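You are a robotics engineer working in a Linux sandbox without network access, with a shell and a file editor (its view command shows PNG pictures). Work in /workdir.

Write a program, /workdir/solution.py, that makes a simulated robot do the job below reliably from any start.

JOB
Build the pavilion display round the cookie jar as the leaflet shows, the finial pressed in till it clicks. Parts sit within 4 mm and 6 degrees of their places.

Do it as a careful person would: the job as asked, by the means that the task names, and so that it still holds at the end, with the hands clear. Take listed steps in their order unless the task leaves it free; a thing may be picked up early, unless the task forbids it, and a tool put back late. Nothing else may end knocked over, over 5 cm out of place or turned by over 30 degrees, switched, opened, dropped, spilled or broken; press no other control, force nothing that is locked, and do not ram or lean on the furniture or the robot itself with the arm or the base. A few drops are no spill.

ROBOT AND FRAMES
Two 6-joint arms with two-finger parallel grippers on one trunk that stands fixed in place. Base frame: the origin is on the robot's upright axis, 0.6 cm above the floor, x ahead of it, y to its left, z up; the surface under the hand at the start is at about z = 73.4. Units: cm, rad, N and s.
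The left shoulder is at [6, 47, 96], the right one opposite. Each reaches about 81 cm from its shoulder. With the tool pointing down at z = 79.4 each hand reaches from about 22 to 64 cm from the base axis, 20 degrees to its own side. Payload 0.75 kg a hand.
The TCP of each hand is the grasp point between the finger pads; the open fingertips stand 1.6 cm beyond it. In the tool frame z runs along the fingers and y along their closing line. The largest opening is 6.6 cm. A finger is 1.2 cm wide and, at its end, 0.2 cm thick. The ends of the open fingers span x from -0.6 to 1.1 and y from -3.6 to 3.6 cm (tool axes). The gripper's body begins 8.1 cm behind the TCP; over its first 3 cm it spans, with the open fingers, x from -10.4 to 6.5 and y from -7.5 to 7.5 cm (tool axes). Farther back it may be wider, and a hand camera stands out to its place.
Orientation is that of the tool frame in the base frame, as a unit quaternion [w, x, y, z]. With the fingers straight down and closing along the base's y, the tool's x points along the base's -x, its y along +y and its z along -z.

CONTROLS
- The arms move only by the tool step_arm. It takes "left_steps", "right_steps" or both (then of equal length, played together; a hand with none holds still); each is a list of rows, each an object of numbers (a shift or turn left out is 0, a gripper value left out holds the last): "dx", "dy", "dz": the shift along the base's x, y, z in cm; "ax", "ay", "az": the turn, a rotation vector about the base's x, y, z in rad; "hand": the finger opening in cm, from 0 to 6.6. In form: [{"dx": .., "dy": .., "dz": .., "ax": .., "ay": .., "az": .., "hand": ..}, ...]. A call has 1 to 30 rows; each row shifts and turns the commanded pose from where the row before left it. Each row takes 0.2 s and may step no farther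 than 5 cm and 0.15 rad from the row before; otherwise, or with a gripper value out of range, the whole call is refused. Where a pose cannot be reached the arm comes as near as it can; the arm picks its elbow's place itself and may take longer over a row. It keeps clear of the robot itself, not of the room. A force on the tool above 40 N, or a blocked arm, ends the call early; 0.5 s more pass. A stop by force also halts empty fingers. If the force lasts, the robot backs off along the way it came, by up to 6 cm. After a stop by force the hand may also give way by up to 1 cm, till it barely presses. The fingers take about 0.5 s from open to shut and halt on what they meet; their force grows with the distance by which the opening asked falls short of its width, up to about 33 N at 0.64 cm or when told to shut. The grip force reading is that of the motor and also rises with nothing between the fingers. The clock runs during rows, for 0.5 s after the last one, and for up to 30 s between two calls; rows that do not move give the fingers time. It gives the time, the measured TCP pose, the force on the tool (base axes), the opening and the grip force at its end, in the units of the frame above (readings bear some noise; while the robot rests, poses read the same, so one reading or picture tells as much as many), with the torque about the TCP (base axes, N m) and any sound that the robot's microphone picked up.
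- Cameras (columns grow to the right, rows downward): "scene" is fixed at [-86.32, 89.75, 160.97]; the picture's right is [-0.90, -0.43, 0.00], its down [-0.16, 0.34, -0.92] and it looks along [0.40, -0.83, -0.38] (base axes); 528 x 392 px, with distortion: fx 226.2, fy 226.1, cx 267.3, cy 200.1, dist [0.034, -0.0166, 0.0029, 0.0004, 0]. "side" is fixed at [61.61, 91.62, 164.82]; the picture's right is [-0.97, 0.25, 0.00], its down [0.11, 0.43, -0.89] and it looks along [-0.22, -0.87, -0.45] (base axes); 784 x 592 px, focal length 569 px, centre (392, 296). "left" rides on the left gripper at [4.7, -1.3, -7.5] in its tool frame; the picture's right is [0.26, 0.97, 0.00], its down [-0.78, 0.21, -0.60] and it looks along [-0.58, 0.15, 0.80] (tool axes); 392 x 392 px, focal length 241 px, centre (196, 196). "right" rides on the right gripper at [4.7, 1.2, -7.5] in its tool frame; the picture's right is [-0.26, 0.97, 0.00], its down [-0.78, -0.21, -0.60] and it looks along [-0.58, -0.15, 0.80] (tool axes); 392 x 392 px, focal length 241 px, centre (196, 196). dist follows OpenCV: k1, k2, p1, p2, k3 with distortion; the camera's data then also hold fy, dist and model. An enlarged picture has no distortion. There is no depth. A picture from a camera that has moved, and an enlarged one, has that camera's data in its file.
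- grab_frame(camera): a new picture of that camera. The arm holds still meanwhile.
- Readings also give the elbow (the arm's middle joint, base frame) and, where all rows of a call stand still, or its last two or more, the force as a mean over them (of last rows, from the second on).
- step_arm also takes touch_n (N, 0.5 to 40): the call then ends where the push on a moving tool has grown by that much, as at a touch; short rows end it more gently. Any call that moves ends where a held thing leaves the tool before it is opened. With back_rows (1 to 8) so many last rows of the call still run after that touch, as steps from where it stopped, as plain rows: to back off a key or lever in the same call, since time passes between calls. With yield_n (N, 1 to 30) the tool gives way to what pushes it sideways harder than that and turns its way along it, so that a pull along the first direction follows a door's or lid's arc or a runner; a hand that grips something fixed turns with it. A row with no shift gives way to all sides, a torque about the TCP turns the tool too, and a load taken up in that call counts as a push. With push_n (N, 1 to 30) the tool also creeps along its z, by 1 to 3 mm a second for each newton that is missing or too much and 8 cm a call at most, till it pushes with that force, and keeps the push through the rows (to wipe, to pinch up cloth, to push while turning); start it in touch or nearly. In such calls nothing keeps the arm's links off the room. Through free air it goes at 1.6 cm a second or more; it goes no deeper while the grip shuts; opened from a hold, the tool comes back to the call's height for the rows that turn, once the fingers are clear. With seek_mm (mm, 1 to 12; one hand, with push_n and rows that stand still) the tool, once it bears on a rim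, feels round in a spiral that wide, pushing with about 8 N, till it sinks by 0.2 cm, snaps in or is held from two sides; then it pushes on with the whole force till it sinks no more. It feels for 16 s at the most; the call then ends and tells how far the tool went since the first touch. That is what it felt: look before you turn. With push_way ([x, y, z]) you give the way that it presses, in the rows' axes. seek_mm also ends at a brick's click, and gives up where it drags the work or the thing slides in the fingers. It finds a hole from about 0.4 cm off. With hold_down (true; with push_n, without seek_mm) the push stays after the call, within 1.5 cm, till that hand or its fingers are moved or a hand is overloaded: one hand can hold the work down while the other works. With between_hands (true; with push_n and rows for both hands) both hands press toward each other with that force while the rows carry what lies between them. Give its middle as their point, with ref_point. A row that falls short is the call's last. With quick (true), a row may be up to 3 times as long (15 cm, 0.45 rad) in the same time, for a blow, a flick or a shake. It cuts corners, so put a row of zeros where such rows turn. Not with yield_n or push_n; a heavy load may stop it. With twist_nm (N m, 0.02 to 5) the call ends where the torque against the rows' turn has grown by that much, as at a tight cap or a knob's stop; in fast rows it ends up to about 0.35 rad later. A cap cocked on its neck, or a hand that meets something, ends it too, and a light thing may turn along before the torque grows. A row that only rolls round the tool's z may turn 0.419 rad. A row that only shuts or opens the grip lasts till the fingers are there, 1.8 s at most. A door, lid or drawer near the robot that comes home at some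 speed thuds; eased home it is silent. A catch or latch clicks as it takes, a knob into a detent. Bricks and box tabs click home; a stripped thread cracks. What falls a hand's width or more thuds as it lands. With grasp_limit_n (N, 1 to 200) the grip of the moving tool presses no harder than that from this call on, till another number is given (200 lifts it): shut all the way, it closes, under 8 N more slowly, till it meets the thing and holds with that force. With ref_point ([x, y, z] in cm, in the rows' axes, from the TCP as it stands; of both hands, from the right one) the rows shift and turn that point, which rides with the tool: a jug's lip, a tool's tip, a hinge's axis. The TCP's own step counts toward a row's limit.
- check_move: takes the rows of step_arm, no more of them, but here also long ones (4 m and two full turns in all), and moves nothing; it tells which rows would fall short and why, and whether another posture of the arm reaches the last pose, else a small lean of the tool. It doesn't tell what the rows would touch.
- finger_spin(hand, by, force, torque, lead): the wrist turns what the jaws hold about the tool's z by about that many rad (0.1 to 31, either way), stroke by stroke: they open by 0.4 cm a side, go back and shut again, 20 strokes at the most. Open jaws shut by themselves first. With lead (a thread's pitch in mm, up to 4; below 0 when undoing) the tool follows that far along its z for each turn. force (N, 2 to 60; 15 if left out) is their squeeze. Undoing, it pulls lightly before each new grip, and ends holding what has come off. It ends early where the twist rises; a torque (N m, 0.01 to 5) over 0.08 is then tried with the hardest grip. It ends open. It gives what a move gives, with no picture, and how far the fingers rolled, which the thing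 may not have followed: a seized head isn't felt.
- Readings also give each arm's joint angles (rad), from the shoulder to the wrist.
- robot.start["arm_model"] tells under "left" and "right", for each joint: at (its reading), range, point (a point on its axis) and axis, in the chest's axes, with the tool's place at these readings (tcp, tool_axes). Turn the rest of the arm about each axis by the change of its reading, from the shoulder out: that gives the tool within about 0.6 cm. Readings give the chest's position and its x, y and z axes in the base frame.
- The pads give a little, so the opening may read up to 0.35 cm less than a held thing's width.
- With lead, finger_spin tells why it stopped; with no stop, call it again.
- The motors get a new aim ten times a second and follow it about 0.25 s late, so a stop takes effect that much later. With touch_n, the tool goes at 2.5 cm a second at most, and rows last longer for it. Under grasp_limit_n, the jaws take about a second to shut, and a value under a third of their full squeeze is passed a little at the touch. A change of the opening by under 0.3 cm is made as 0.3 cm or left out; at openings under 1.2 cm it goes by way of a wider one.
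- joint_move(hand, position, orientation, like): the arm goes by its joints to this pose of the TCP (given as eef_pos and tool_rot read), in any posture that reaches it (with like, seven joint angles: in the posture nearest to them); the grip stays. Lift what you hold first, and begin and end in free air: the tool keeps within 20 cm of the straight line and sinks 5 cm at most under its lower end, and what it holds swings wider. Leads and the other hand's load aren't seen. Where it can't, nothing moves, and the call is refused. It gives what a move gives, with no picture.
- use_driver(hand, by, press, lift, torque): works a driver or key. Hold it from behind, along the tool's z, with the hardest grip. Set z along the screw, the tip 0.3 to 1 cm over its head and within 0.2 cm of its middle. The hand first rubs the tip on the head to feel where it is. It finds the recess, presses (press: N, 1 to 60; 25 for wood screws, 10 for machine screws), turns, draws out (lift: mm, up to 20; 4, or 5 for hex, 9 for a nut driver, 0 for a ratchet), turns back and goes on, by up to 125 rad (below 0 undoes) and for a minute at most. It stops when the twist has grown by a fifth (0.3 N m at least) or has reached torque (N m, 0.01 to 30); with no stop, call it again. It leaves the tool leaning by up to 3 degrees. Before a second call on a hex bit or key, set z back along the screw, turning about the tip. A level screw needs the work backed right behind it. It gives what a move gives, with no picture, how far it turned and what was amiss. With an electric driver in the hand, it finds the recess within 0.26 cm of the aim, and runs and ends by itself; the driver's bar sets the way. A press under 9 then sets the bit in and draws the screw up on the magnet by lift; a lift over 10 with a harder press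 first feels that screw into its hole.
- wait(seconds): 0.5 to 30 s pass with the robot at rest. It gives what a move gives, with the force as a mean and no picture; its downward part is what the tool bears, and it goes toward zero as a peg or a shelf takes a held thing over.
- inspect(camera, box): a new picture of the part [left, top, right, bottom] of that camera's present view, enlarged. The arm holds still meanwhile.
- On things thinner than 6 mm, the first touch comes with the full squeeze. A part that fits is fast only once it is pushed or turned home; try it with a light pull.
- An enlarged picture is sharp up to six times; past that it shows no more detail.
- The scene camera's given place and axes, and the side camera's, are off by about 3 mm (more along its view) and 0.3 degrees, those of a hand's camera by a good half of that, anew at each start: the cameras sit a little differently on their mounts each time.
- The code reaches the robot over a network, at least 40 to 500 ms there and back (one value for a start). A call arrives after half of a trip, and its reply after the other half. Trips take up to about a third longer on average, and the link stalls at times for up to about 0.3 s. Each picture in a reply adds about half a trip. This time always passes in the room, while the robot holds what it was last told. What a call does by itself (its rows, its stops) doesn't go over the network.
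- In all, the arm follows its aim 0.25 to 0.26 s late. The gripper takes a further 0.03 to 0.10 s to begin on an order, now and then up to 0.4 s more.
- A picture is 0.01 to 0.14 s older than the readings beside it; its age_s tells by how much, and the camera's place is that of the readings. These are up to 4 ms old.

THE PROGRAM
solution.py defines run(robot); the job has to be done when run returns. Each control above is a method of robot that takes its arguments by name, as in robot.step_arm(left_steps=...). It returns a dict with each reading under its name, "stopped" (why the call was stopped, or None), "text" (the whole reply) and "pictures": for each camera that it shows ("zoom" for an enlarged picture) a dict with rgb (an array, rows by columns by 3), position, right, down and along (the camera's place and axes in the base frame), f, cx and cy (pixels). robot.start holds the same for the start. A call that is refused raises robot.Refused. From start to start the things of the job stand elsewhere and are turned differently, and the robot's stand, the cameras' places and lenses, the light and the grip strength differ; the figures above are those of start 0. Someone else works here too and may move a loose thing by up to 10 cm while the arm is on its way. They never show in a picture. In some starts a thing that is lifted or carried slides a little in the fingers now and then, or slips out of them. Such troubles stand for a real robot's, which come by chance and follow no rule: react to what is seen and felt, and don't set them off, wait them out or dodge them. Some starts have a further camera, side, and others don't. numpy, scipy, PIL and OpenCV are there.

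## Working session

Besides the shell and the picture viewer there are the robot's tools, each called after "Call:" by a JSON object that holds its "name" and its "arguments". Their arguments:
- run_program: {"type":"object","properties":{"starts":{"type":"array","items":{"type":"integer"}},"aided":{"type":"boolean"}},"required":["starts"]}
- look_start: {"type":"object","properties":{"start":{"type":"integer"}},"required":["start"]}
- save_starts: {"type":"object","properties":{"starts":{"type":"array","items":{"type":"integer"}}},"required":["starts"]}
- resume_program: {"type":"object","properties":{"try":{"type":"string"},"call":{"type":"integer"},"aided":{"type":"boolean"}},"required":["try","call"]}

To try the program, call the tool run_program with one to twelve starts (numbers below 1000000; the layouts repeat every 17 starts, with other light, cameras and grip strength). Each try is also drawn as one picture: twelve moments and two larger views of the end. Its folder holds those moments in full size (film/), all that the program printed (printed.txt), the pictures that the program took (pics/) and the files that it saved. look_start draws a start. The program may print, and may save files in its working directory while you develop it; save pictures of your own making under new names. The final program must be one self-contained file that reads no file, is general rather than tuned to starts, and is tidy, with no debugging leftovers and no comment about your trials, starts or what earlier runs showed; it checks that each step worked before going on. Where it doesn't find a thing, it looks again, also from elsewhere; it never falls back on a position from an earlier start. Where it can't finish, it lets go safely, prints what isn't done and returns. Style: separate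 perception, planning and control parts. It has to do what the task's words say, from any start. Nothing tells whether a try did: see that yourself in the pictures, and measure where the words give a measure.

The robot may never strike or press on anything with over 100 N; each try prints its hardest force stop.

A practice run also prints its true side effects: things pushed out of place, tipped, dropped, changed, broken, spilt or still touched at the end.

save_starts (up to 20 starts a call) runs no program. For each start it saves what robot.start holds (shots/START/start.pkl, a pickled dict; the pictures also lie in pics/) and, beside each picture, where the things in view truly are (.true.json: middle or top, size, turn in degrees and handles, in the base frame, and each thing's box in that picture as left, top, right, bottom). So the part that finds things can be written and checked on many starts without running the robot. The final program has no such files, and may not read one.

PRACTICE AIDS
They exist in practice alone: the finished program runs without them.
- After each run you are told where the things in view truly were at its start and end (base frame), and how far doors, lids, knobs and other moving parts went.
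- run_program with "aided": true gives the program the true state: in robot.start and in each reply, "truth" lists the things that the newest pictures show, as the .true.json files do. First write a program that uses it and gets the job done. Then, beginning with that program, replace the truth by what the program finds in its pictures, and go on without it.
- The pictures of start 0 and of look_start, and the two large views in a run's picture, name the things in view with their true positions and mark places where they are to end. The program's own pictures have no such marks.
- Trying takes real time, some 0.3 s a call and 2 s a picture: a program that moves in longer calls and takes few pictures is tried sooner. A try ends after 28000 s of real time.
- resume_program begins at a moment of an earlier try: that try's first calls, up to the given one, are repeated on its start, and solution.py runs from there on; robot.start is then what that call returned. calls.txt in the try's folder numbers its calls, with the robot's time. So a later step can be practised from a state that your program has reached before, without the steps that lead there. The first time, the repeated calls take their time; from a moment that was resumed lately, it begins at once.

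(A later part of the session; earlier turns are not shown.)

```bash
cd /workdir; ls; ls dev src; wc -l src/*.py; cat src/40_vision.py
```

```text
dev
old
pics
runs
shots
solution.py
src
start0
dev:
G.json
build.py
cal.py
cal2.py
calf.py
e1.py
ed.py
kin.py
kin2.py
layouts.py
lib.py
log.py
mont.py
o1.txt
pall.sh
plot.py
pshapes.py
psim.py
reg.py
res_finial.pkl
res_holder.pkl
res_jar.pkl
res_long beam.pkl
res_plinth.pkl
res_short beam.pkl
res_steep roof.pkl
res_wide roof.pkl
rp.py
s1.py
seg.sh
skim.sh
stands.py
syn.py
t1.py
t10.py
t11.py
t12.py
t13.py
t14.py
t15.py
t16.py
t17.py
t18.py
t19.py
t2.py
t3.py
t4.py
t5.py
t6.py
t7.py
t8.py
t9.py
x1.py
x2.py
x3.py
x4.py
x5.py
xbase.py
y1.py
y2.py

src:
10_math.py
20_solids.py
25_parts.py
27_kinematics.py
30_fit.py
35_world.py
40_vision.py
50_space.py
55_moves.py
57_seats.py
60_control.py
65_handling.py
70_job.py
   127 src/10_math.py
   220 src/20_solids.py
   143 src/25_parts.py
    54 src/27_kinematics.py
   198 src/30_fit.py
   197 src/35_world.py
   238 src/40_vision.py
   135 src/50_space.py
   293 src/55_moves.py
   107 src/57_seats.py
   162 src/60_control.py
   271 src/65_handling.py
   107 src/70_job.py
  2252 total
# =============================================================================
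# Perception: finding and following the things with the hands' cameras
# =============================================================================

TABLE_HEIGHT = 74.0


def tool_pose(reply, name):
    return pose(reply[name + "_eef_pos"], Rotation.from_quat(np.roll(reply[name + "_tool_rot"], -1)).as_matrix())


def camera_pose(data):
    u, _, v = np.linalg.svd(np.c_[data["right"], data["down"], data["along"]])
    return pose(data["position"], u @ v)


def new_world(start):
    hands = [Hand(name, np.add(start["arm_model"][name]["point"][1], start["chest position"]).round(1),
                  inverse(tool_pose(start, name)) @ camera_pose(start["pictures"][name]))
             for name in ("left", "right")]
    return World(hands, TABLE_HEIGHT)


def some(rows, count):
    return rows[np.random.default_rng(0).permutation(len(rows))[:count]]


def share_shown(picture, shape, T, others):
    points = apply(T, some(shape.skin, 150))
    points = points[picture.contains(picture.project(points), 5)]
    return (~hidden_by(others, points - 0.6 * unit(points), EYE, 0.05)).sum() / 150


class Spotter:
    """Guesses from colours where a thing lies on the table, outside the known bodies."""

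    CELL, UNSEEN, FARTHEST = 4, 0.45, 62

    def __init__(self, picture, kind, shape, level, bodies):
        self.picture, self.kind, self.shape, self.level = picture, kind, shape, level
        self.camera = picture.hand.camera.world
        columns, rows = picture.size // self.CELL
        cells = (grid(range(rows), range(columns))[:, ::-1] + 0.5) * self.CELL
        covered = hidden_by(bodies, 200 * picture.rays(cells), EYE, 0.1).reshape(rows, columns)
        covered = cv2.resize(covered.astype(np.uint8), tuple(picture.size), interpolation=cv2.INTER_NEAREST)
        rgb = cv2.GaussianBlur(picture.rgb, (0, 0), 0.8)
        self.maps = {material: np.pad(np.where(covered, self.UNSEEN, cv2.blur(likeness(rgb, material), (3, 3))),
                                      1, constant_values=self.UNSEEN)
                     for material in set(shape.materials) - {""}}

    def guesses(self):
        """Lists of poses, each list about one spot, the likeliest first."""
        spots = []
        for _, T in sorted((guess for rest in self.kind.rests for guess in self._lying_as(rest)), key=lambda g: -g[0]):
            middle = apply(T, self.shape.middle)
            if not any(norm(middle - spot) < 0.5 * self.shape.radius for spot, _ in spots):
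                spots.append((middle, []))
            poses = min(spots, key=lambda spot: norm(middle - spot[0]))[1]
            poses += [T, pose(middle, rot_z(np.pi)) @ shifted(T, -middle)]
        return [poses for _, poses in spots[:3]]

    def _lying_as(self, rest):
        """Yields the best few scores and poses for one way of lying."""
        shape, rng = self.shape, np.random.default_rng(0)
        shown = ~shape.hides(shape.skin, apply(inverse(rest), 300 * UP), -0.02) & (shape.materials != "")
        shown = some(np.flatnonzero(shown), 80)
        points, materials = apply(rest, shape.skin[shown]), shape.materials[shown]
        colour = max(sorted(set(materials)), key=list(materials).count)
        anchor = points[materials == colour].mean(0)
        points = 0.95 * (points - anchor)
        seeds = some(np.argwhere(self.maps[colour] > 0.6)[:, ::-1] - 1, 2000)
        rays = self.picture.rays(seeds) @ self.camera[:3, :3].T
        rays *= (self.level + anchor[2] - self.camera[2, 3]) / np.minimum(rays[:, 2:], -1e-3)
        places = self.camera[:3, 3] + rays[norm(rays) < self.FARTHEST + shape.radius / 2][:300]
        tries = np.c_[np.repeat(places, 36, 0), np.tile(around(36), len(places))]
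        if self.kind is LEAFLET:
            tries = tries[np.sin(heading(tries - self.camera[:, 3]) - tries[:, 3]) > 0.88]
        scores = self._score(tries, points, materials)
        for _ in range(3):
            if scores.max(initial=0) < 0.5:
                return
            best = tries[np.argmax(scores)]
            for reach in (0.12, 0.06, 0.03, 0.02):
                near = best + reach * rng.standard_normal((200, 4)) * (shape.radius, shape.radius, 0, 1)
                worth = self._score(near, points, materials)
                best = near[np.argsort(-worth)[:8]].mean(0)
            scores[norm((tries - best)[:, :2]) < 0.6 * shape.radius] = 0
            if worth.max() > 0.53:
                yield worth.max(), pose(best[:3], rot_z(best[3])) @ shifted(rest, -anchor)

    def _score(self, tries, points, materials):
        spots = points @ rot_z(-tries[:, 3]) + tries[:, None, :3]
        pixels = self.picture.project(apply(inverse(self.camera), spots))
        u, v = np.moveaxis(np.clip(np.rint(pixels) + 1, 0, self.picture.size + 1).astype(int), -1, 0)
        return sum(self.maps[m][v[:, materials == m], u[:, materials == m]].sum(1) for m in set(materials)) / len(points)


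class Vision:
    """Takes pictures, and brings the world up to date with them."""

    SEARCH = spread(0.04, 0.004)
    NUDGED = spread((0.8, 0.8, 0), (0, 0, 0.1))
    SLID = spread((0.6, 0.06, 0.6), (0.012, 0.12, 0.012))
    UNSETTLED = spread(0.2, 0.03)

    def __init__(self, robot, world):
        self.robot, self.world = robot, world
        self.samples = {hand: [] for hand in world.hands}
        self.gains, self.mounted = {}, set()

    def shoot(self, hand):
        data = self.robot.grab_frame(camera=hand.name)["pictures"][hand.name]
        if len(self.samples[hand]) < 6:
            self.samples[hand].append(data["rgb"][::4, ::4].reshape(-1, 3))
            self.gains[hand] = balance(np.vstack(self.samples[hand]))
        self.world.loosen(hand.tool, World.READING_ERROR)
        return Picture(data, hand, self.gains[hand])

    def zoom(self, hand, points, border):
        """An enlarged picture of these points and a border round them, or a plain one if they fill the view."""
        whole = Picture(self.robot.start["pictures"][hand.name], hand, 1)
        pixels = np.clip(whole.project(apply(inverse(hand.camera.world), points)), 0, whole.size)
        border *= whole.f / norm(points.mean(0) - hand.camera.world[:3, 3])
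        side = max(np.ptp(pixels, axis=0).max() + 2 * border, whole.size[0] / 5)
        if side > 0.8 * whole.size.min():
            return self.shoot(hand)
        corner = np.clip((pixels.min(0) + pixels.max(0) - side) / 2, 0, whole.size - side).astype(int)
        reply = self.robot.inspect(camera=hand.name, box=np.r_[corner, corner + int(side)].tolist())
        self.world.loosen(hand.tool, World.READING_ERROR)
        return Picture(reply["pictures"]["zoom"], hand, self.gains[hand])

    def bodies(self, picture, skip=()):
        """The known things and the arms, in the frame of a picture's camera."""
        world, back = self.world, inverse(picture.hand.camera.world)
        bodies = world.things(skip) + picture.hand.bodies()[4:] + world.other(picture.hand).bodies()
        return [(shape, back @ T) for shape, T in bodies]

    def find_fingers(self, picture):
        """Learns from the fingers' outline how the camera sits on its mount."""
        hand = picture.hand
        start, _, cov = self.world.seen_from(hand.tool, hand.camera)
        fingers = Shape(finger(-1, hand.opening) + finger(1, hand.opening), spacing=5)
        fit = Fit(picture, fingers, start, cov + self.SEARCH, [])
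        if fit.support > 0.75:
            self.world.learn(hand.tool, hand.camera, fit)
            self.mounted.add(hand)

    def track(self, part, picture):
        """Fits a part near where it is believed to be: True if there, False if gone, None if unclear."""
        world, camera = self.world, picture.hand.camera
        start, J, cov = world.seen_from(part, camera)
        shape, others = world.shape_of(part), self.bodies(picture, [part, *world.riders(part)])
        shown = share_shown(picture, shape, start, others)
        if not shown:
            return None
        fit = Fit(picture, shape, start, 2 * cov + self.SEARCH, others)
        if fit.sought >= 20 and not isinstance(part.parent, Part):
            own, slack = J[:, world.rows[part]], self.NUDGED if part.parent is world.table else self.SLID
            wider = Fit(picture, shape, start, cov + self.SEARCH + own @ slack @ own.T, others)
            if wider.support > 0.8 and wider.sought > 0.7 * fit.sought and wider.strength > 1.2 * fit.strength:
                world.loosen(part, slack)
                fit = wider
        if part.kind in BEAMS and part.parent is world.table:
            rolled = Fit(picture, shape, fit.pose @ QUARTER_ROLL, 2 * cov + self.SEARCH, others)
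            if rolled.support > 0.8 and rolled.holes > fit.holes + 4:
                part.local, fit = part.local @ QUARTER_ROLL, rolled
        if fit.support >= 0.6:
            world.learn(part, camera, fit)
            return True
        return False if fit.support < 0.45 and fit.sought >= 20 and shown > 0.6 else None

    def watch(self, load, base, pictures):
        """Follows a held part, if any, and a base with all in its seats, if any; gives those that were seen."""
        things = []
        if base:
            self.world.loosen(base, self.NUDGED / 100)
            things += [base, *(part for part in self.world.riders(base) if part.seat is not None)]
        if load:
            self.world.loosen(load, self.SLID / 16)
            things.append(load)
        return {thing for picture in pictures for thing in things if self.track(thing, picture)}

    def spot(self, part, picture):
        """Looks for a lost part in the seats near its hint, then on the table; tells whether it was found."""
        world, shape, others = self.world, self.world.shape_of(part), self.bodies(picture)
        for base, seat in world.empty_seats(part.kind):
            if part.hint is not None and norm(apply(base.world @ seat, shape.middle) - part.hint) < 8:
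                world.put(part, base, base.world @ seat, self.UNSETTLED)
                start, _, cov = world.seen_from(part, picture.hand.camera)
                fit = Fit(picture, shape, start, cov + self.SEARCH, others)
                if fit.support > 0.85 and fit.sought > 30:
                    world.learn(part, picture.hand.camera, fit)
                    return True
        for guesses in Spotter(picture, part.kind, shape, world.level, others).guesses():
            if shape.radius > 3 and self._best_fit(part, guesses, picture, others).support < 0.55:
                continue
            closeup = self.zoom(picture.hand, np.vstack([apply(T, shape.corners) for T in guesses]), 2)
            fit = self._best_fit(part, guesses, closeup, others)
            if fit.support > 0.72:
                back = inverse(picture.hand.camera.world)
                shown = min(share_shown(closeup, shape, T, others) for T in [fit.pose, *(back @ guesses[:2])])
                if shown > {LEAFLET: 0.3, FINIAL: 0.6}.get(part.kind, 0.85):
                    world.learn(part, picture.hand.camera, fit)
                    return True
                world.lose(part)
        part.parent = None
        return False

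    def _best_fit(self, part, guesses, picture, others):
        """Puts a part at the guess that fits best, and gives that fit."""
        world, shape, fits = self.world, self.world.shape_of(part), []
        for T in guesses:
            world.put_on_table(part, T, 10, 0.1)
            start, _, cov = world.seen_from(part, picture.hand.camera)
            ray = unit(start[:3, 3])
            sideways = block_diag(np.eye(3) - np.outer(ray, ray), np.zeros((3, 3))) / (0.2 + 0.05 * shape.radius) ** 2
            fits.append(Fit(picture, shape, start, inverse(inverse(cov) + sideways) + self.SEARCH, others))
        fit, T = max(zip(fits, guesses), key=lambda pair: pair[0].merit)
        world.put_on_table(part, T, 10, 1)
        return fit

    def review(self, picture):
        """Checks every thing that the picture should show, and looks for lost ones; gives those that it shows."""
        if picture.hand not in self.mounted:
            self.find_fingers(picture)
        seen = set()
        for part in self.world.parts:
            there = self.track(part, picture) if part.known else None
            if there:
                seen.add(part)
            elif there is False and part.parent is self.world.table:
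                self.world.lose(part)
        for part in self.world.parts:
            if part.parent is None and self.spot(part, picture):
                seen.add(part)
        return seen
```

```bash
cd /workdir; cat src/30_fit.py src/25_parts.py
```

```text
# =============================================================================
# Perception: fitting outlines to the edges in a picture, in the camera's frame
# =============================================================================

TABLE_RGB = np.array([200.0, 180.0, 160.0])
# Middle and spread of each material's (log red/green, log green/blue), once balanced on the table.
CHROMA = {"wood": ((0.38, 0.42), (0.12, 0.15)),
          "pale": ((0.14, 0.34), (0.07, 0.1)),
          "tile": ((0.66, 0.24), (0.17, 0.12)),
          "ridge": ((0.66, 0.2), (0.19, 0.14)),
          "red": ((0.95, 0.02), (0.28, 0.10)),
          "teal": ((-0.80, 0.02), (0.35, 0.10)),
          "gold": ((0.28, 1.10), (0.18, 0.42)),
          "paper": ((0.0, -0.01), (0.04, 0.05))}
EYE = np.zeros(3)


def chroma(rgb):
    logs = np.log(rgb + 4.0)
    return logs[..., :2] - logs[..., 1:]


def likeness(rgb, material):
    """From 0 to 1, how well balanced colours match a material."""
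    if material == "dark":
        return 1 / (1 + (rgb.max(-1) / 105) ** 6)
    middle, width = CHROMA[material]
    match = 1 / (1 + ((((chroma(rgb) - middle) / width) ** 2).sum(-1) / 3.5) ** 3)
    return match * (rgb.min(-1) > 170) if material == "paper" else match


def balance(pixels):
    """The gains that give the table, the commonest pale surface among the pixels, its usual colour."""
    pixels = pixels[pixels.sum(1) > 250].astype(float)
    tints, middle = chroma(pixels), 1.3 * chroma(TABLE_RGB)
    for radius in (0.1, 0.07, 0.05, 0.05):
        table = norm(tints - middle) <= max(radius, np.percentile(norm(tints - middle), 10))
        middle = np.median(tints[table], 0)
    return TABLE_RGB / np.median(pixels[table], 0)


class Picture:
    """A colour-balanced picture from a hand's camera. Its frame is (right, down, along)."""

    def __init__(self, data, hand, gain):
        self.rgb = (data["rgb"] * gain).astype(np.float32)
        self.hand, self.f = hand, data["f"]
        self.centre = np.array([data["cx"], data["cy"]]) - 0.5
        self.size = np.array(self.rgb.shape[1::-1])

    def project(self, points):
        return self.f * points[..., :2] / np.maximum(points[..., 2:], 1e-3) + self.centre

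    def rays(self, pixels):
        return np.c_[(pixels - self.centre) / self.f, np.ones(len(pixels))]

    def contains(self, pixels, margin=0):
        return ((pixels >= margin) & (pixels <= self.size - 1 - margin)).all(-1)

    def sample(self, pixels, blur):
        pixels = np.clip(pixels, -10, 2000).astype(np.float32)
        return cv2.remap(cv2.GaussianBlur(self.rgb, (0, 0), blur), pixels[..., 0], pixels[..., 1],
                         cv2.INTER_CUBIC, borderMode=cv2.BORDER_REPLICATE).clip(0)


class Scan:
    """Short lines across a shape's expected outline, and the edges found on them."""

    HALF, PEAKS = 32, 4

    def __init__(self, picture, shape, T, others):
        self.picture = picture
        spacing = max(6 * norm(apply(T, shape.middle)) / picture.f, shape.radius / 40)
        spacing = min(spacing, shape.radius / 7)
        points, tangents, normals, materials, runs = shape.outline(inverse(T)[:3, 3], spacing)
        points, tangents, normals = apply(T, points), tangents @ T[:3, :3].T, normals @ T[:3, :3].T
        keep = picture.contains(picture.project(points), 5) & (points[:, 2] > 2)
        keep[keep] = ~hidden_by(others, points[keep] - 0.25 * unit(points[keep]), EYE, 0.03)
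        for material in set(materials[keep]):
            rows = keep & (materials == material)
            keep[rows] = ~hidden_by(others + [(shape, T)], 4 * points[rows], EYE, -0.01, material)
        self.points, self.materials, self.runs = points[keep], materials[keep], runs[keep]
        self.pixels, self.scale = picture.project(self.points), picture.f / self.points[:, 2]
        across = np.cross(tangents[keep], self.points)
        across *= (np.sign((across * normals[keep]).sum(1)) / (norm(across[:, :2]) + 1e-9))[:, None]
        self.normals = across[:, :2]
        self.jacobian = np.c_[across, np.cross(self.points - T[:3, 3], across)] * self.scale[:, None]

    def measure(self, cov):
        """Scores edges along each line, as far out as the covariance lets the outline lie."""
        self.sigma = np.sqrt(((self.jacobian @ cov) * self.jacobian).sum(1))
        self.step = float(np.clip(2.6 * np.percentile(self.sigma, 80) / (self.HALF - 5), 0.8, 6))
        offsets = np.arange(-self.HALF, self.HALF + 1) * self.step
        lines = self.pixels[:, None] + offsets[:, None] * self.normals[:, None]
        along = self.normals[:, None, ::-1] * (-1.6, 1.6)
        rgb = self.picture.sample(np.concatenate([lines - along, lines, lines + along]), 0.35 + 0.35 * self.step)
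        rgb = rgb.reshape(3, *lines.shape[:2], 3).mean(0)
        slope = norm(np.roll(rgb, -1, 1) - np.roll(rgb, 1, 1))
        inner = (np.roll(rgb, 2, 1) + np.roll(rgb, 3, 1)) / 2
        outer = (np.roll(rgb, -2, 1) + np.roll(rgb, -3, 1)) / 2
        brighter = np.log((outer.sum(-1) + 30) / (inner.sum(-1) + 30))
        contrast = np.hypot(norm(chroma(outer) - chroma(inner)) / 0.12, brighter / 0.3)
        match = np.empty_like(slope)
        for material in set(self.materials):
            rows = self.materials == material
            inside, outside = likeness(inner[rows], material), likeness(outer[rows], material)
            if material == "dark":
                outside = np.clip(1.15 - brighter[rows] / 0.4, 0, 1.15)
            match[rows] = inside * (1 - 0.8 * outside)
        before, after = np.roll(slope, 1, 1), np.roll(slope, -1, 1)
        sharp = slope / cv2.dilate(slope + 1e-6, np.ones((1, 7), np.uint8))
        score = match * contrast ** 2 / (1 + contrast ** 2) * sharp ** 2
        score *= (slope >= before) & (slope > after) & self.picture.contains(lines, 2)
        score[:, :4] = score[:, -4:] = 0
        self.profile = score.astype(np.float32)
        exact = offsets + self.step * (after - before) / np.maximum(2 * (2 * slope - before - after), 1e-6)
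        best = np.argsort(-score, 1)[:, :self.PEAKS]
        self.scores = np.take_along_axis(score, best, 1)
        self.offsets = np.take_along_axis(exact, best, 1) * (self.scores > 0)
        self.noise = np.hypot(0.7 * self.step, 0.025 * self.scale)
        bias = np.hypot(0.2 * self.step, 0.01 * self.scale)
        self.variance = self.noise ** 2 / 4 + np.bincount(self.runs)[self.runs] * bias ** 2

    def nearness(self, twists, width):
        """For each twist of the shape, how well each line's edges agree with it."""
        moved = (twists @ self.jacobian.T)[..., None]
        return self.scores * np.exp(-0.5 * ((self.offsets - moved) / width[:, None]) ** 2)


class Fit:
    """Moves a shape, within a prior covariance, till its outline lies on the picture's edges.

    It gives the pose, and what the picture alone says about a twist from it, as an information matrix
    and a pull. sought: the number of outline points looked for. support: the share of them that was
    found. strength: how clear their edges are. holes: the evidence for the shape's holes, or against.
    """

    CLUTTER, FEWEST = 0.06, 12

    def __init__(self, picture, shape, start, cov, others):
        self.shape, self.pose = shape, start
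        self.prior, self.moved = np.linalg.inv(cov), np.zeros(6)
        for starts in (30, 10, 4, 1, 1):
            self.scan = Scan(picture, shape, self.pose, others)
            self.sought = len(self.scan.points)
            if self.sought < self.FEWEST:
                self.support = self.strength = self.holes = 0.0
                return
            self.scan.measure(cov)
            change = self._solve(cov, starts)
            self.pose = twisted(self.pose, change)
            self.moved = twist_to(start, self.pose)
            if np.abs(self.scan.jacobian @ change).max() < 2.5 and self.scan.step < 1:
                break
            cov = 9 * np.linalg.inv(self.information + 9 * self.prior) + 0.02 * cov
        self.pull = self.prior @ self.moved

    @property
    def merit(self):
        """Ranks rival fits of one thing. Holes count most, as they tell which way round it lies."""
        return (self.support - 0.6) * self.sought + 3 * self.holes if self.support else -np.inf

    def _solve(self, cov, starts):
        scan, J = self.scan, self.scan.jacobian
        x = np.vstack([np.zeros(6), self._guesses(cov, starts - 1)])
        for slack in (0.3, 0.2, 0.13, 0.08, 0.05, 0.03, 0.01, 0, 0, 0):
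            width = np.hypot(scan.noise, slack * scan.sigma)
            near = scan.nearness(x, width)
            near /= self.CLUTTER + near.sum(-1, keepdims=True)
            near /= (scan.variance + width ** 2 - scan.noise ** 2)[:, None]
            information = (J.T * near.sum(-1)[:, None]) @ J
            pull = (near * scan.offsets).sum(-1) @ J - self.prior @ self.moved
            x = np.linalg.solve(information + self.prior, pull[..., None])[..., 0]
        near = scan.nearness(x, scan.noise).sum(-1)
        evidence = np.log1p(near / self.CLUTTER)
        best = np.argmax(evidence.sum(1) - self._cost(x))
        self.hits = np.minimum(near[best] / (2 * self.CLUTTER), 1)
        self.support, self.strength = self.hits.mean(), evidence[best].mean()
        self.holes = (self.hits[scan.materials == "dark"] - 0.6).sum()
        self.information = information[best]
        return x[best]

    def _guesses(self, cov, count):
        """The most promising of many random twists."""
        scan = self.scan
        draws = np.random.default_rng(0).standard_normal((60 * count, 6))
        draws = draws * np.linspace(0.3, 1.3, len(draws))[:, None] @ np.linalg.cholesky(cov).T
        width = 2 * int(np.clip(np.median(scan.sigma) / scan.step / 4, 1, 3)) + 1
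        wide = np.log1p(cv2.dilate(scan.profile, np.ones((1, width), np.uint8)) / self.CLUTTER)
        columns = np.clip(np.rint(draws @ scan.jacobian.T / scan.step) + Scan.HALF, 0, 2 * Scan.HALF)
        worth = cv2.blur(wide, (width, 1))[np.arange(len(wide)), columns.astype(int)].sum(1)
        return draws[np.argsort(self._cost(draws) - worth)[:count]]

    def _cost(self, changes):
        total = changes + self.moved
        return 1.5 * ((total @ self.prior) * total).sum(1)


# =============================================================================
# Models: the kit and the robot
# =============================================================================

# A place to hold a part by: a point, the closing lines through it, the width there, how far the
# fingertips go past the point, and the greatest lean of the tool from the upright.
Grip = namedtuple("Grip", "point lines width depth lean")

HALF_TURNS = pose(R=rot_z(around(2)))
ALL_ROUND = pose(R=rot_z(around(24)))
QUARTER_ROLL = pose(R=rot_x(np.pi / 2))
PIN_PLACES = grid((-7, 7), (-5, 5), [0])


class Kind(Shape):
    """A kind of thing on the table, and how it is handled.

    rests: the ways it can lie on the table. turns: the turns that leave it as it was.
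    mates: its points that enter the seat. lead: how far it goes in.
    play: how far off the mates may be as it starts in.
    """

    def __init__(self, name, solids, holes=(), rests=(np.eye(4),), turns=(np.eye(4),),
                 grips=(), mates=((0, 0, 0),), lead=0.0, play=0.0, spacing=0.6):
        super().__init__(solids, holes, spacing)
        self.name, self.grips, self.lead, self.play = name, grips, lead, play
        self.rests, self.turns, self.mates = np.array(rests), np.array(turns), np.array(mates, float)
        self.round = turns is ALL_ROUND

    def nearest_copy(self, T, like):
        """Of the poses that look the same as T, the one that is turned least from like."""
        if self.round:
            return pose(T[:3, 3], swing(like[:3, 2], T[:3, 2]) @ like[:3, :3])
        return max(T @ self.turns, key=lambda copy: np.trace(like[:3, :3].T @ copy[:3, :3]))

    def resting(self, T, level):
        """The pose that a part comes to rest in when it is let go on the table at about T."""
        copy, rest = max(itertools.product(T @ self.turns, self.rests), key=lambda pair: pair[0][2, :3] @ pair[1][2, :3])
        M = copy[:3, :3] @ rest[:3, :3].T
        rest = pose(level * UP, rot_z(np.arctan2(M[1, 0] - M[0, 1], M[0, 0] + M[1, 1]))) @ rest
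        return shifted(rest, (apply(T, self.middle) - apply(rest, self.middle)) * (1, 1, 0))


def beam(name, colour, half_span, lead):
    return Kind(name, [Block(loft((-0.78, half_span + 1.48, 0.78), (0.78, half_span + 1.48, 0.78)), colour)],
                [Hole((x, 0, 0.78 * side), 0.4, 0.09, side) for x, side in grid((-half_span, half_span), (-1, 1))],
                rests=pose(0.8 * UP, rot_x([0, np.pi / 2])),
                turns=np.concatenate([HALF_TURNS, HALF_TURNS @ pose(R=rot_x(np.pi))]),
                grips=[Grip((x, 0, 0), (Y, -Y, UP, -UP), 1.6, 1.2, 1.0) for x in (0, 3 - half_span, half_span - 3)],
                mates=grid((-half_span, half_span), [0], [0]), lead=lead, play=0.12)


def lying(height, slope=0.0):
    return pose(height * UP, rot_y(np.pi / 2 + slope))


PLINTH = Kind("plinth",
              [Block(loft((0.24, 9.98, 7.975), (2.8, 9.98, 7.975)), "wood"),
               Solid(loft((0, 3.1, 10.4), (1.1, 3.1, 10.4), (1.9, 3.1, 9.2)))],
              [Hole(p + 2.8 * UP, 0.61, 0.08) for p in PIN_PLACES], turns=HALF_TURNS)
HOLDER = Kind("post holder", [Block(loft((0, 11.5, 2.96), (2.4, 11.5, 2.96)), "pale")],
              [Hole((9, 0, 2.4), 0.35, 0.08)])
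LEAFLET = Kind("leaflet",
               [Block(np.vstack([grid((-21, 21), (-9.6, -9.3), [0.1]), grid((-21, 21), (5.8, 6.1), [26.4])]), "paper"),
                Solid(np.vstack([grid((-21, 21), (-9.2, 9.7), [0]), grid((-21, 21), [6], [26])]))],
               spacing=1.2)
JAR = Kind("cookie jar",
           [Turned([(0, 2.6), (4.62, 2.6)]), Turned([(4.62, 2.75), (5.57, 2.75), (5.7, 2.67)], "teal")],
           rests=(np.eye(4), lying(2.6, -0.03)), turns=ALL_ROUND,
           grips=[Grip((0, 0, 5.1), (Y, -Y), 5.5, 1.5, 0.9)], lead=0.8, play=0.1)
POST = Kind("post",
            [Turned([(-1.6, 0.4), (-1.4, 0.54), (0, 0.54)], "wood"),
             Turned([(0, 1.27), (0.39, 1.27), (1.38, 0.97)], "dark"),
             Turned([(1.38, 0.81), (10, 0.81)], "wood"),
             Turned([(10, 0.345), (13.6, 0.345), (13.9, 0.18)], "pale")],
            rests=[lying(1.32, 0.052)], turns=ALL_ROUND,
            grips=[Grip((0, 0, 8.3), (Y, -Y), 1.6, 1.3, 1.3)], mates=[(0, 0, -1.6)], lead=1.6, play=0.1)
LONG_BEAM = beam("long beam", "red", 7, 3.9)
SHORT_BEAM = beam("short beam", "teal", 5, 2.3)
BEAMS = (LONG_BEAM, SHORT_BEAM)
WIDE_ROOF = Kind("wide roof",
                 [Block(loft((0, 10, 8), (0.97, 10, 8)), "wood"),
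                  Hip(loft((0.97, 10.6, 8.6), (3.55, 5, 3.97))),
                  Block(loft((3.53, 2.58, 1.79), (5.14, 2.58, 1.79), (5.35, 2.36, 1.57)), "pale"),
                  *ribs((1.06, 10.6, 8.6), (3.46, 5, 3.97), 0.15)],
                 [Hole(p, 0.42, 0.1, -1) for p in PIN_PLACES], turns=HALF_TURNS,
                 grips=[Grip((0, 0, 4.65), (Y, -Y), 3.6, 0.7, 0.8), Grip((0, 0, 4.65), (X, -X), 5.2, 0.7, 0.8)],
                 mates=PIN_PLACES, lead=0.7, play=0.13)
STEEP_ROOF = Kind("steep roof",
                  [Block(loft((0, 4.09, 3.09), (2.12, 4.09, 3.09)), "wood"),
                   Hip(loft((2.12, 5.1, 4.125), (7.5, 2.53, 0.77))),
                   Block(loft((7.5, 2.72, 0.725), (9.1, 2.72, 0.725)), "ridge"),
                   *ribs((2.26, 5.1, 4.125), (7.47, 2.53, 0.77), 0.155)],
                  [Hole((0, 0, 9.1), 0.305, 0.08)], turns=HALF_TURNS,
                  grips=[Grip((0, 0, 8.5), (Y, -Y), 1.5, 0.7, 0.8)],
                  mates=loft((0, 2.6, 1.8)), lead=1.8, play=0.12)
FINIAL = Kind("finial",
              [Turned([(-1, 0.18), (-0.85, 0.275), (0, 0.275)], "gold"),
               Turned([(0, 0.69), (0.3, 0.69), (0.5, 0.48)], "gold"),
               Turned([(0.5, 0.48), (0.9, 0.79), (1.95, 0.79), (2.65, 0.27)], "gold"),
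               Turned([(2.65, 0.27), (3.4, 0.05)], "gold")],
              rests=[lying(0.8)], turns=ALL_ROUND,
              grips=[Grip((0, 0, 1.4), (Y, -Y), 1.6, 0.6, 1.1),
                     *(Grip((0, y, 1.2), (UP, -UP), 4.4, 0.6, 0.8) for y in (-0.2, 0.2))],
              mates=[(0, 0, -1)], lead=1.0, play=0.07, spacing=0.3)

KIT = (PLINTH, LEAFLET, WIDE_ROOF, STEEP_ROOF, HOLDER, JAR, POST, POST, POST, POST,
       LONG_BEAM, LONG_BEAM, SHORT_BEAM, SHORT_BEAM, FINIAL)
HOLDER_SEATS = pose(grid((-9, -4.5, 0, 4.5), [0], [2.4]))
# The leaflet's steps in their order: a kind of part, and its seats in the plinth's frame.
STEPS = {JAR: pose([(0, 0, 2.0)]),
         POST: pose(PIN_PLACES + 2.8 * UP),
         LONG_BEAM: pose(grid([0], (-5, 5), [13.6])),
         SHORT_BEAM: pose(grid((-7, 7), [0], [15.2]), rot_z(np.pi / 2)),
         WIDE_ROOF: pose([(0, 0, 16.0)]),
         STEEP_ROOF: pose([(0, 0, 19.6)]),
         FINIAL: pose([(0, 0, 28.7)])}

# The kind of part whose pin, tenon or hole takes each kind.
BEARERS = {LONG_BEAM: POST, SHORT_BEAM: POST, WIDE_ROOF: POST, STEEP_ROOF: WIDE_ROOF, FINIAL: STEEP_ROOF}

WIDEST = 6.6
FINGERTIP = np.array([0.3, 0, 1.6])


def finger(side, opening=0.0):
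    """The solids of one finger, in the tool's frame."""
    blade = np.vstack([grid((-0.17, 0.8), (0, 0.22), [1.6]), grid((-1.97, 1.9), (0.48, 2.32), [-3.6])])
    root = np.vstack([grid((-2.07, 2.0), (0.38, 2.42), [-3.5]), grid((-2.1, 2.9), (0.3, 2.8), (-4.6, -8))])
    blade, root = ((corners + opening / 2 * Y) * (1, side, 1) for corners in (blade, root))
    return [Block(blade, "dark"), Solid(root)]


FINGERS = {side: Shape(finger(side), spacing=1.5) for side in (-1, 1)}
LENS = Shape([Solid(grid((3, 6.8), (-3, 3), (-11, -6.8)))], spacing=1.5)
GRIPPER = Shape([Solid(grid((-4, 4), (-7.8, 7.8), (-12, -7.9))),
                 Solid(grid((-10.8, 0), (-3, 3), (-15, -7.9))),
                 Solid(grid((-3.8, 3.8), (-3.5, 3.5), (-23, -12)))], spacing=1.5)
LINK = Shape([Solid(grid((-3.2, 3.2), (-4, 4), (-3, 32)))], spacing=2)
# The front of the deck that the arms stand on, from midway between the shoulders.
DECK = Shape([Solid(grid((6, 13), (-66, 66), (-18, -12.2)))], spacing=1.5)
```

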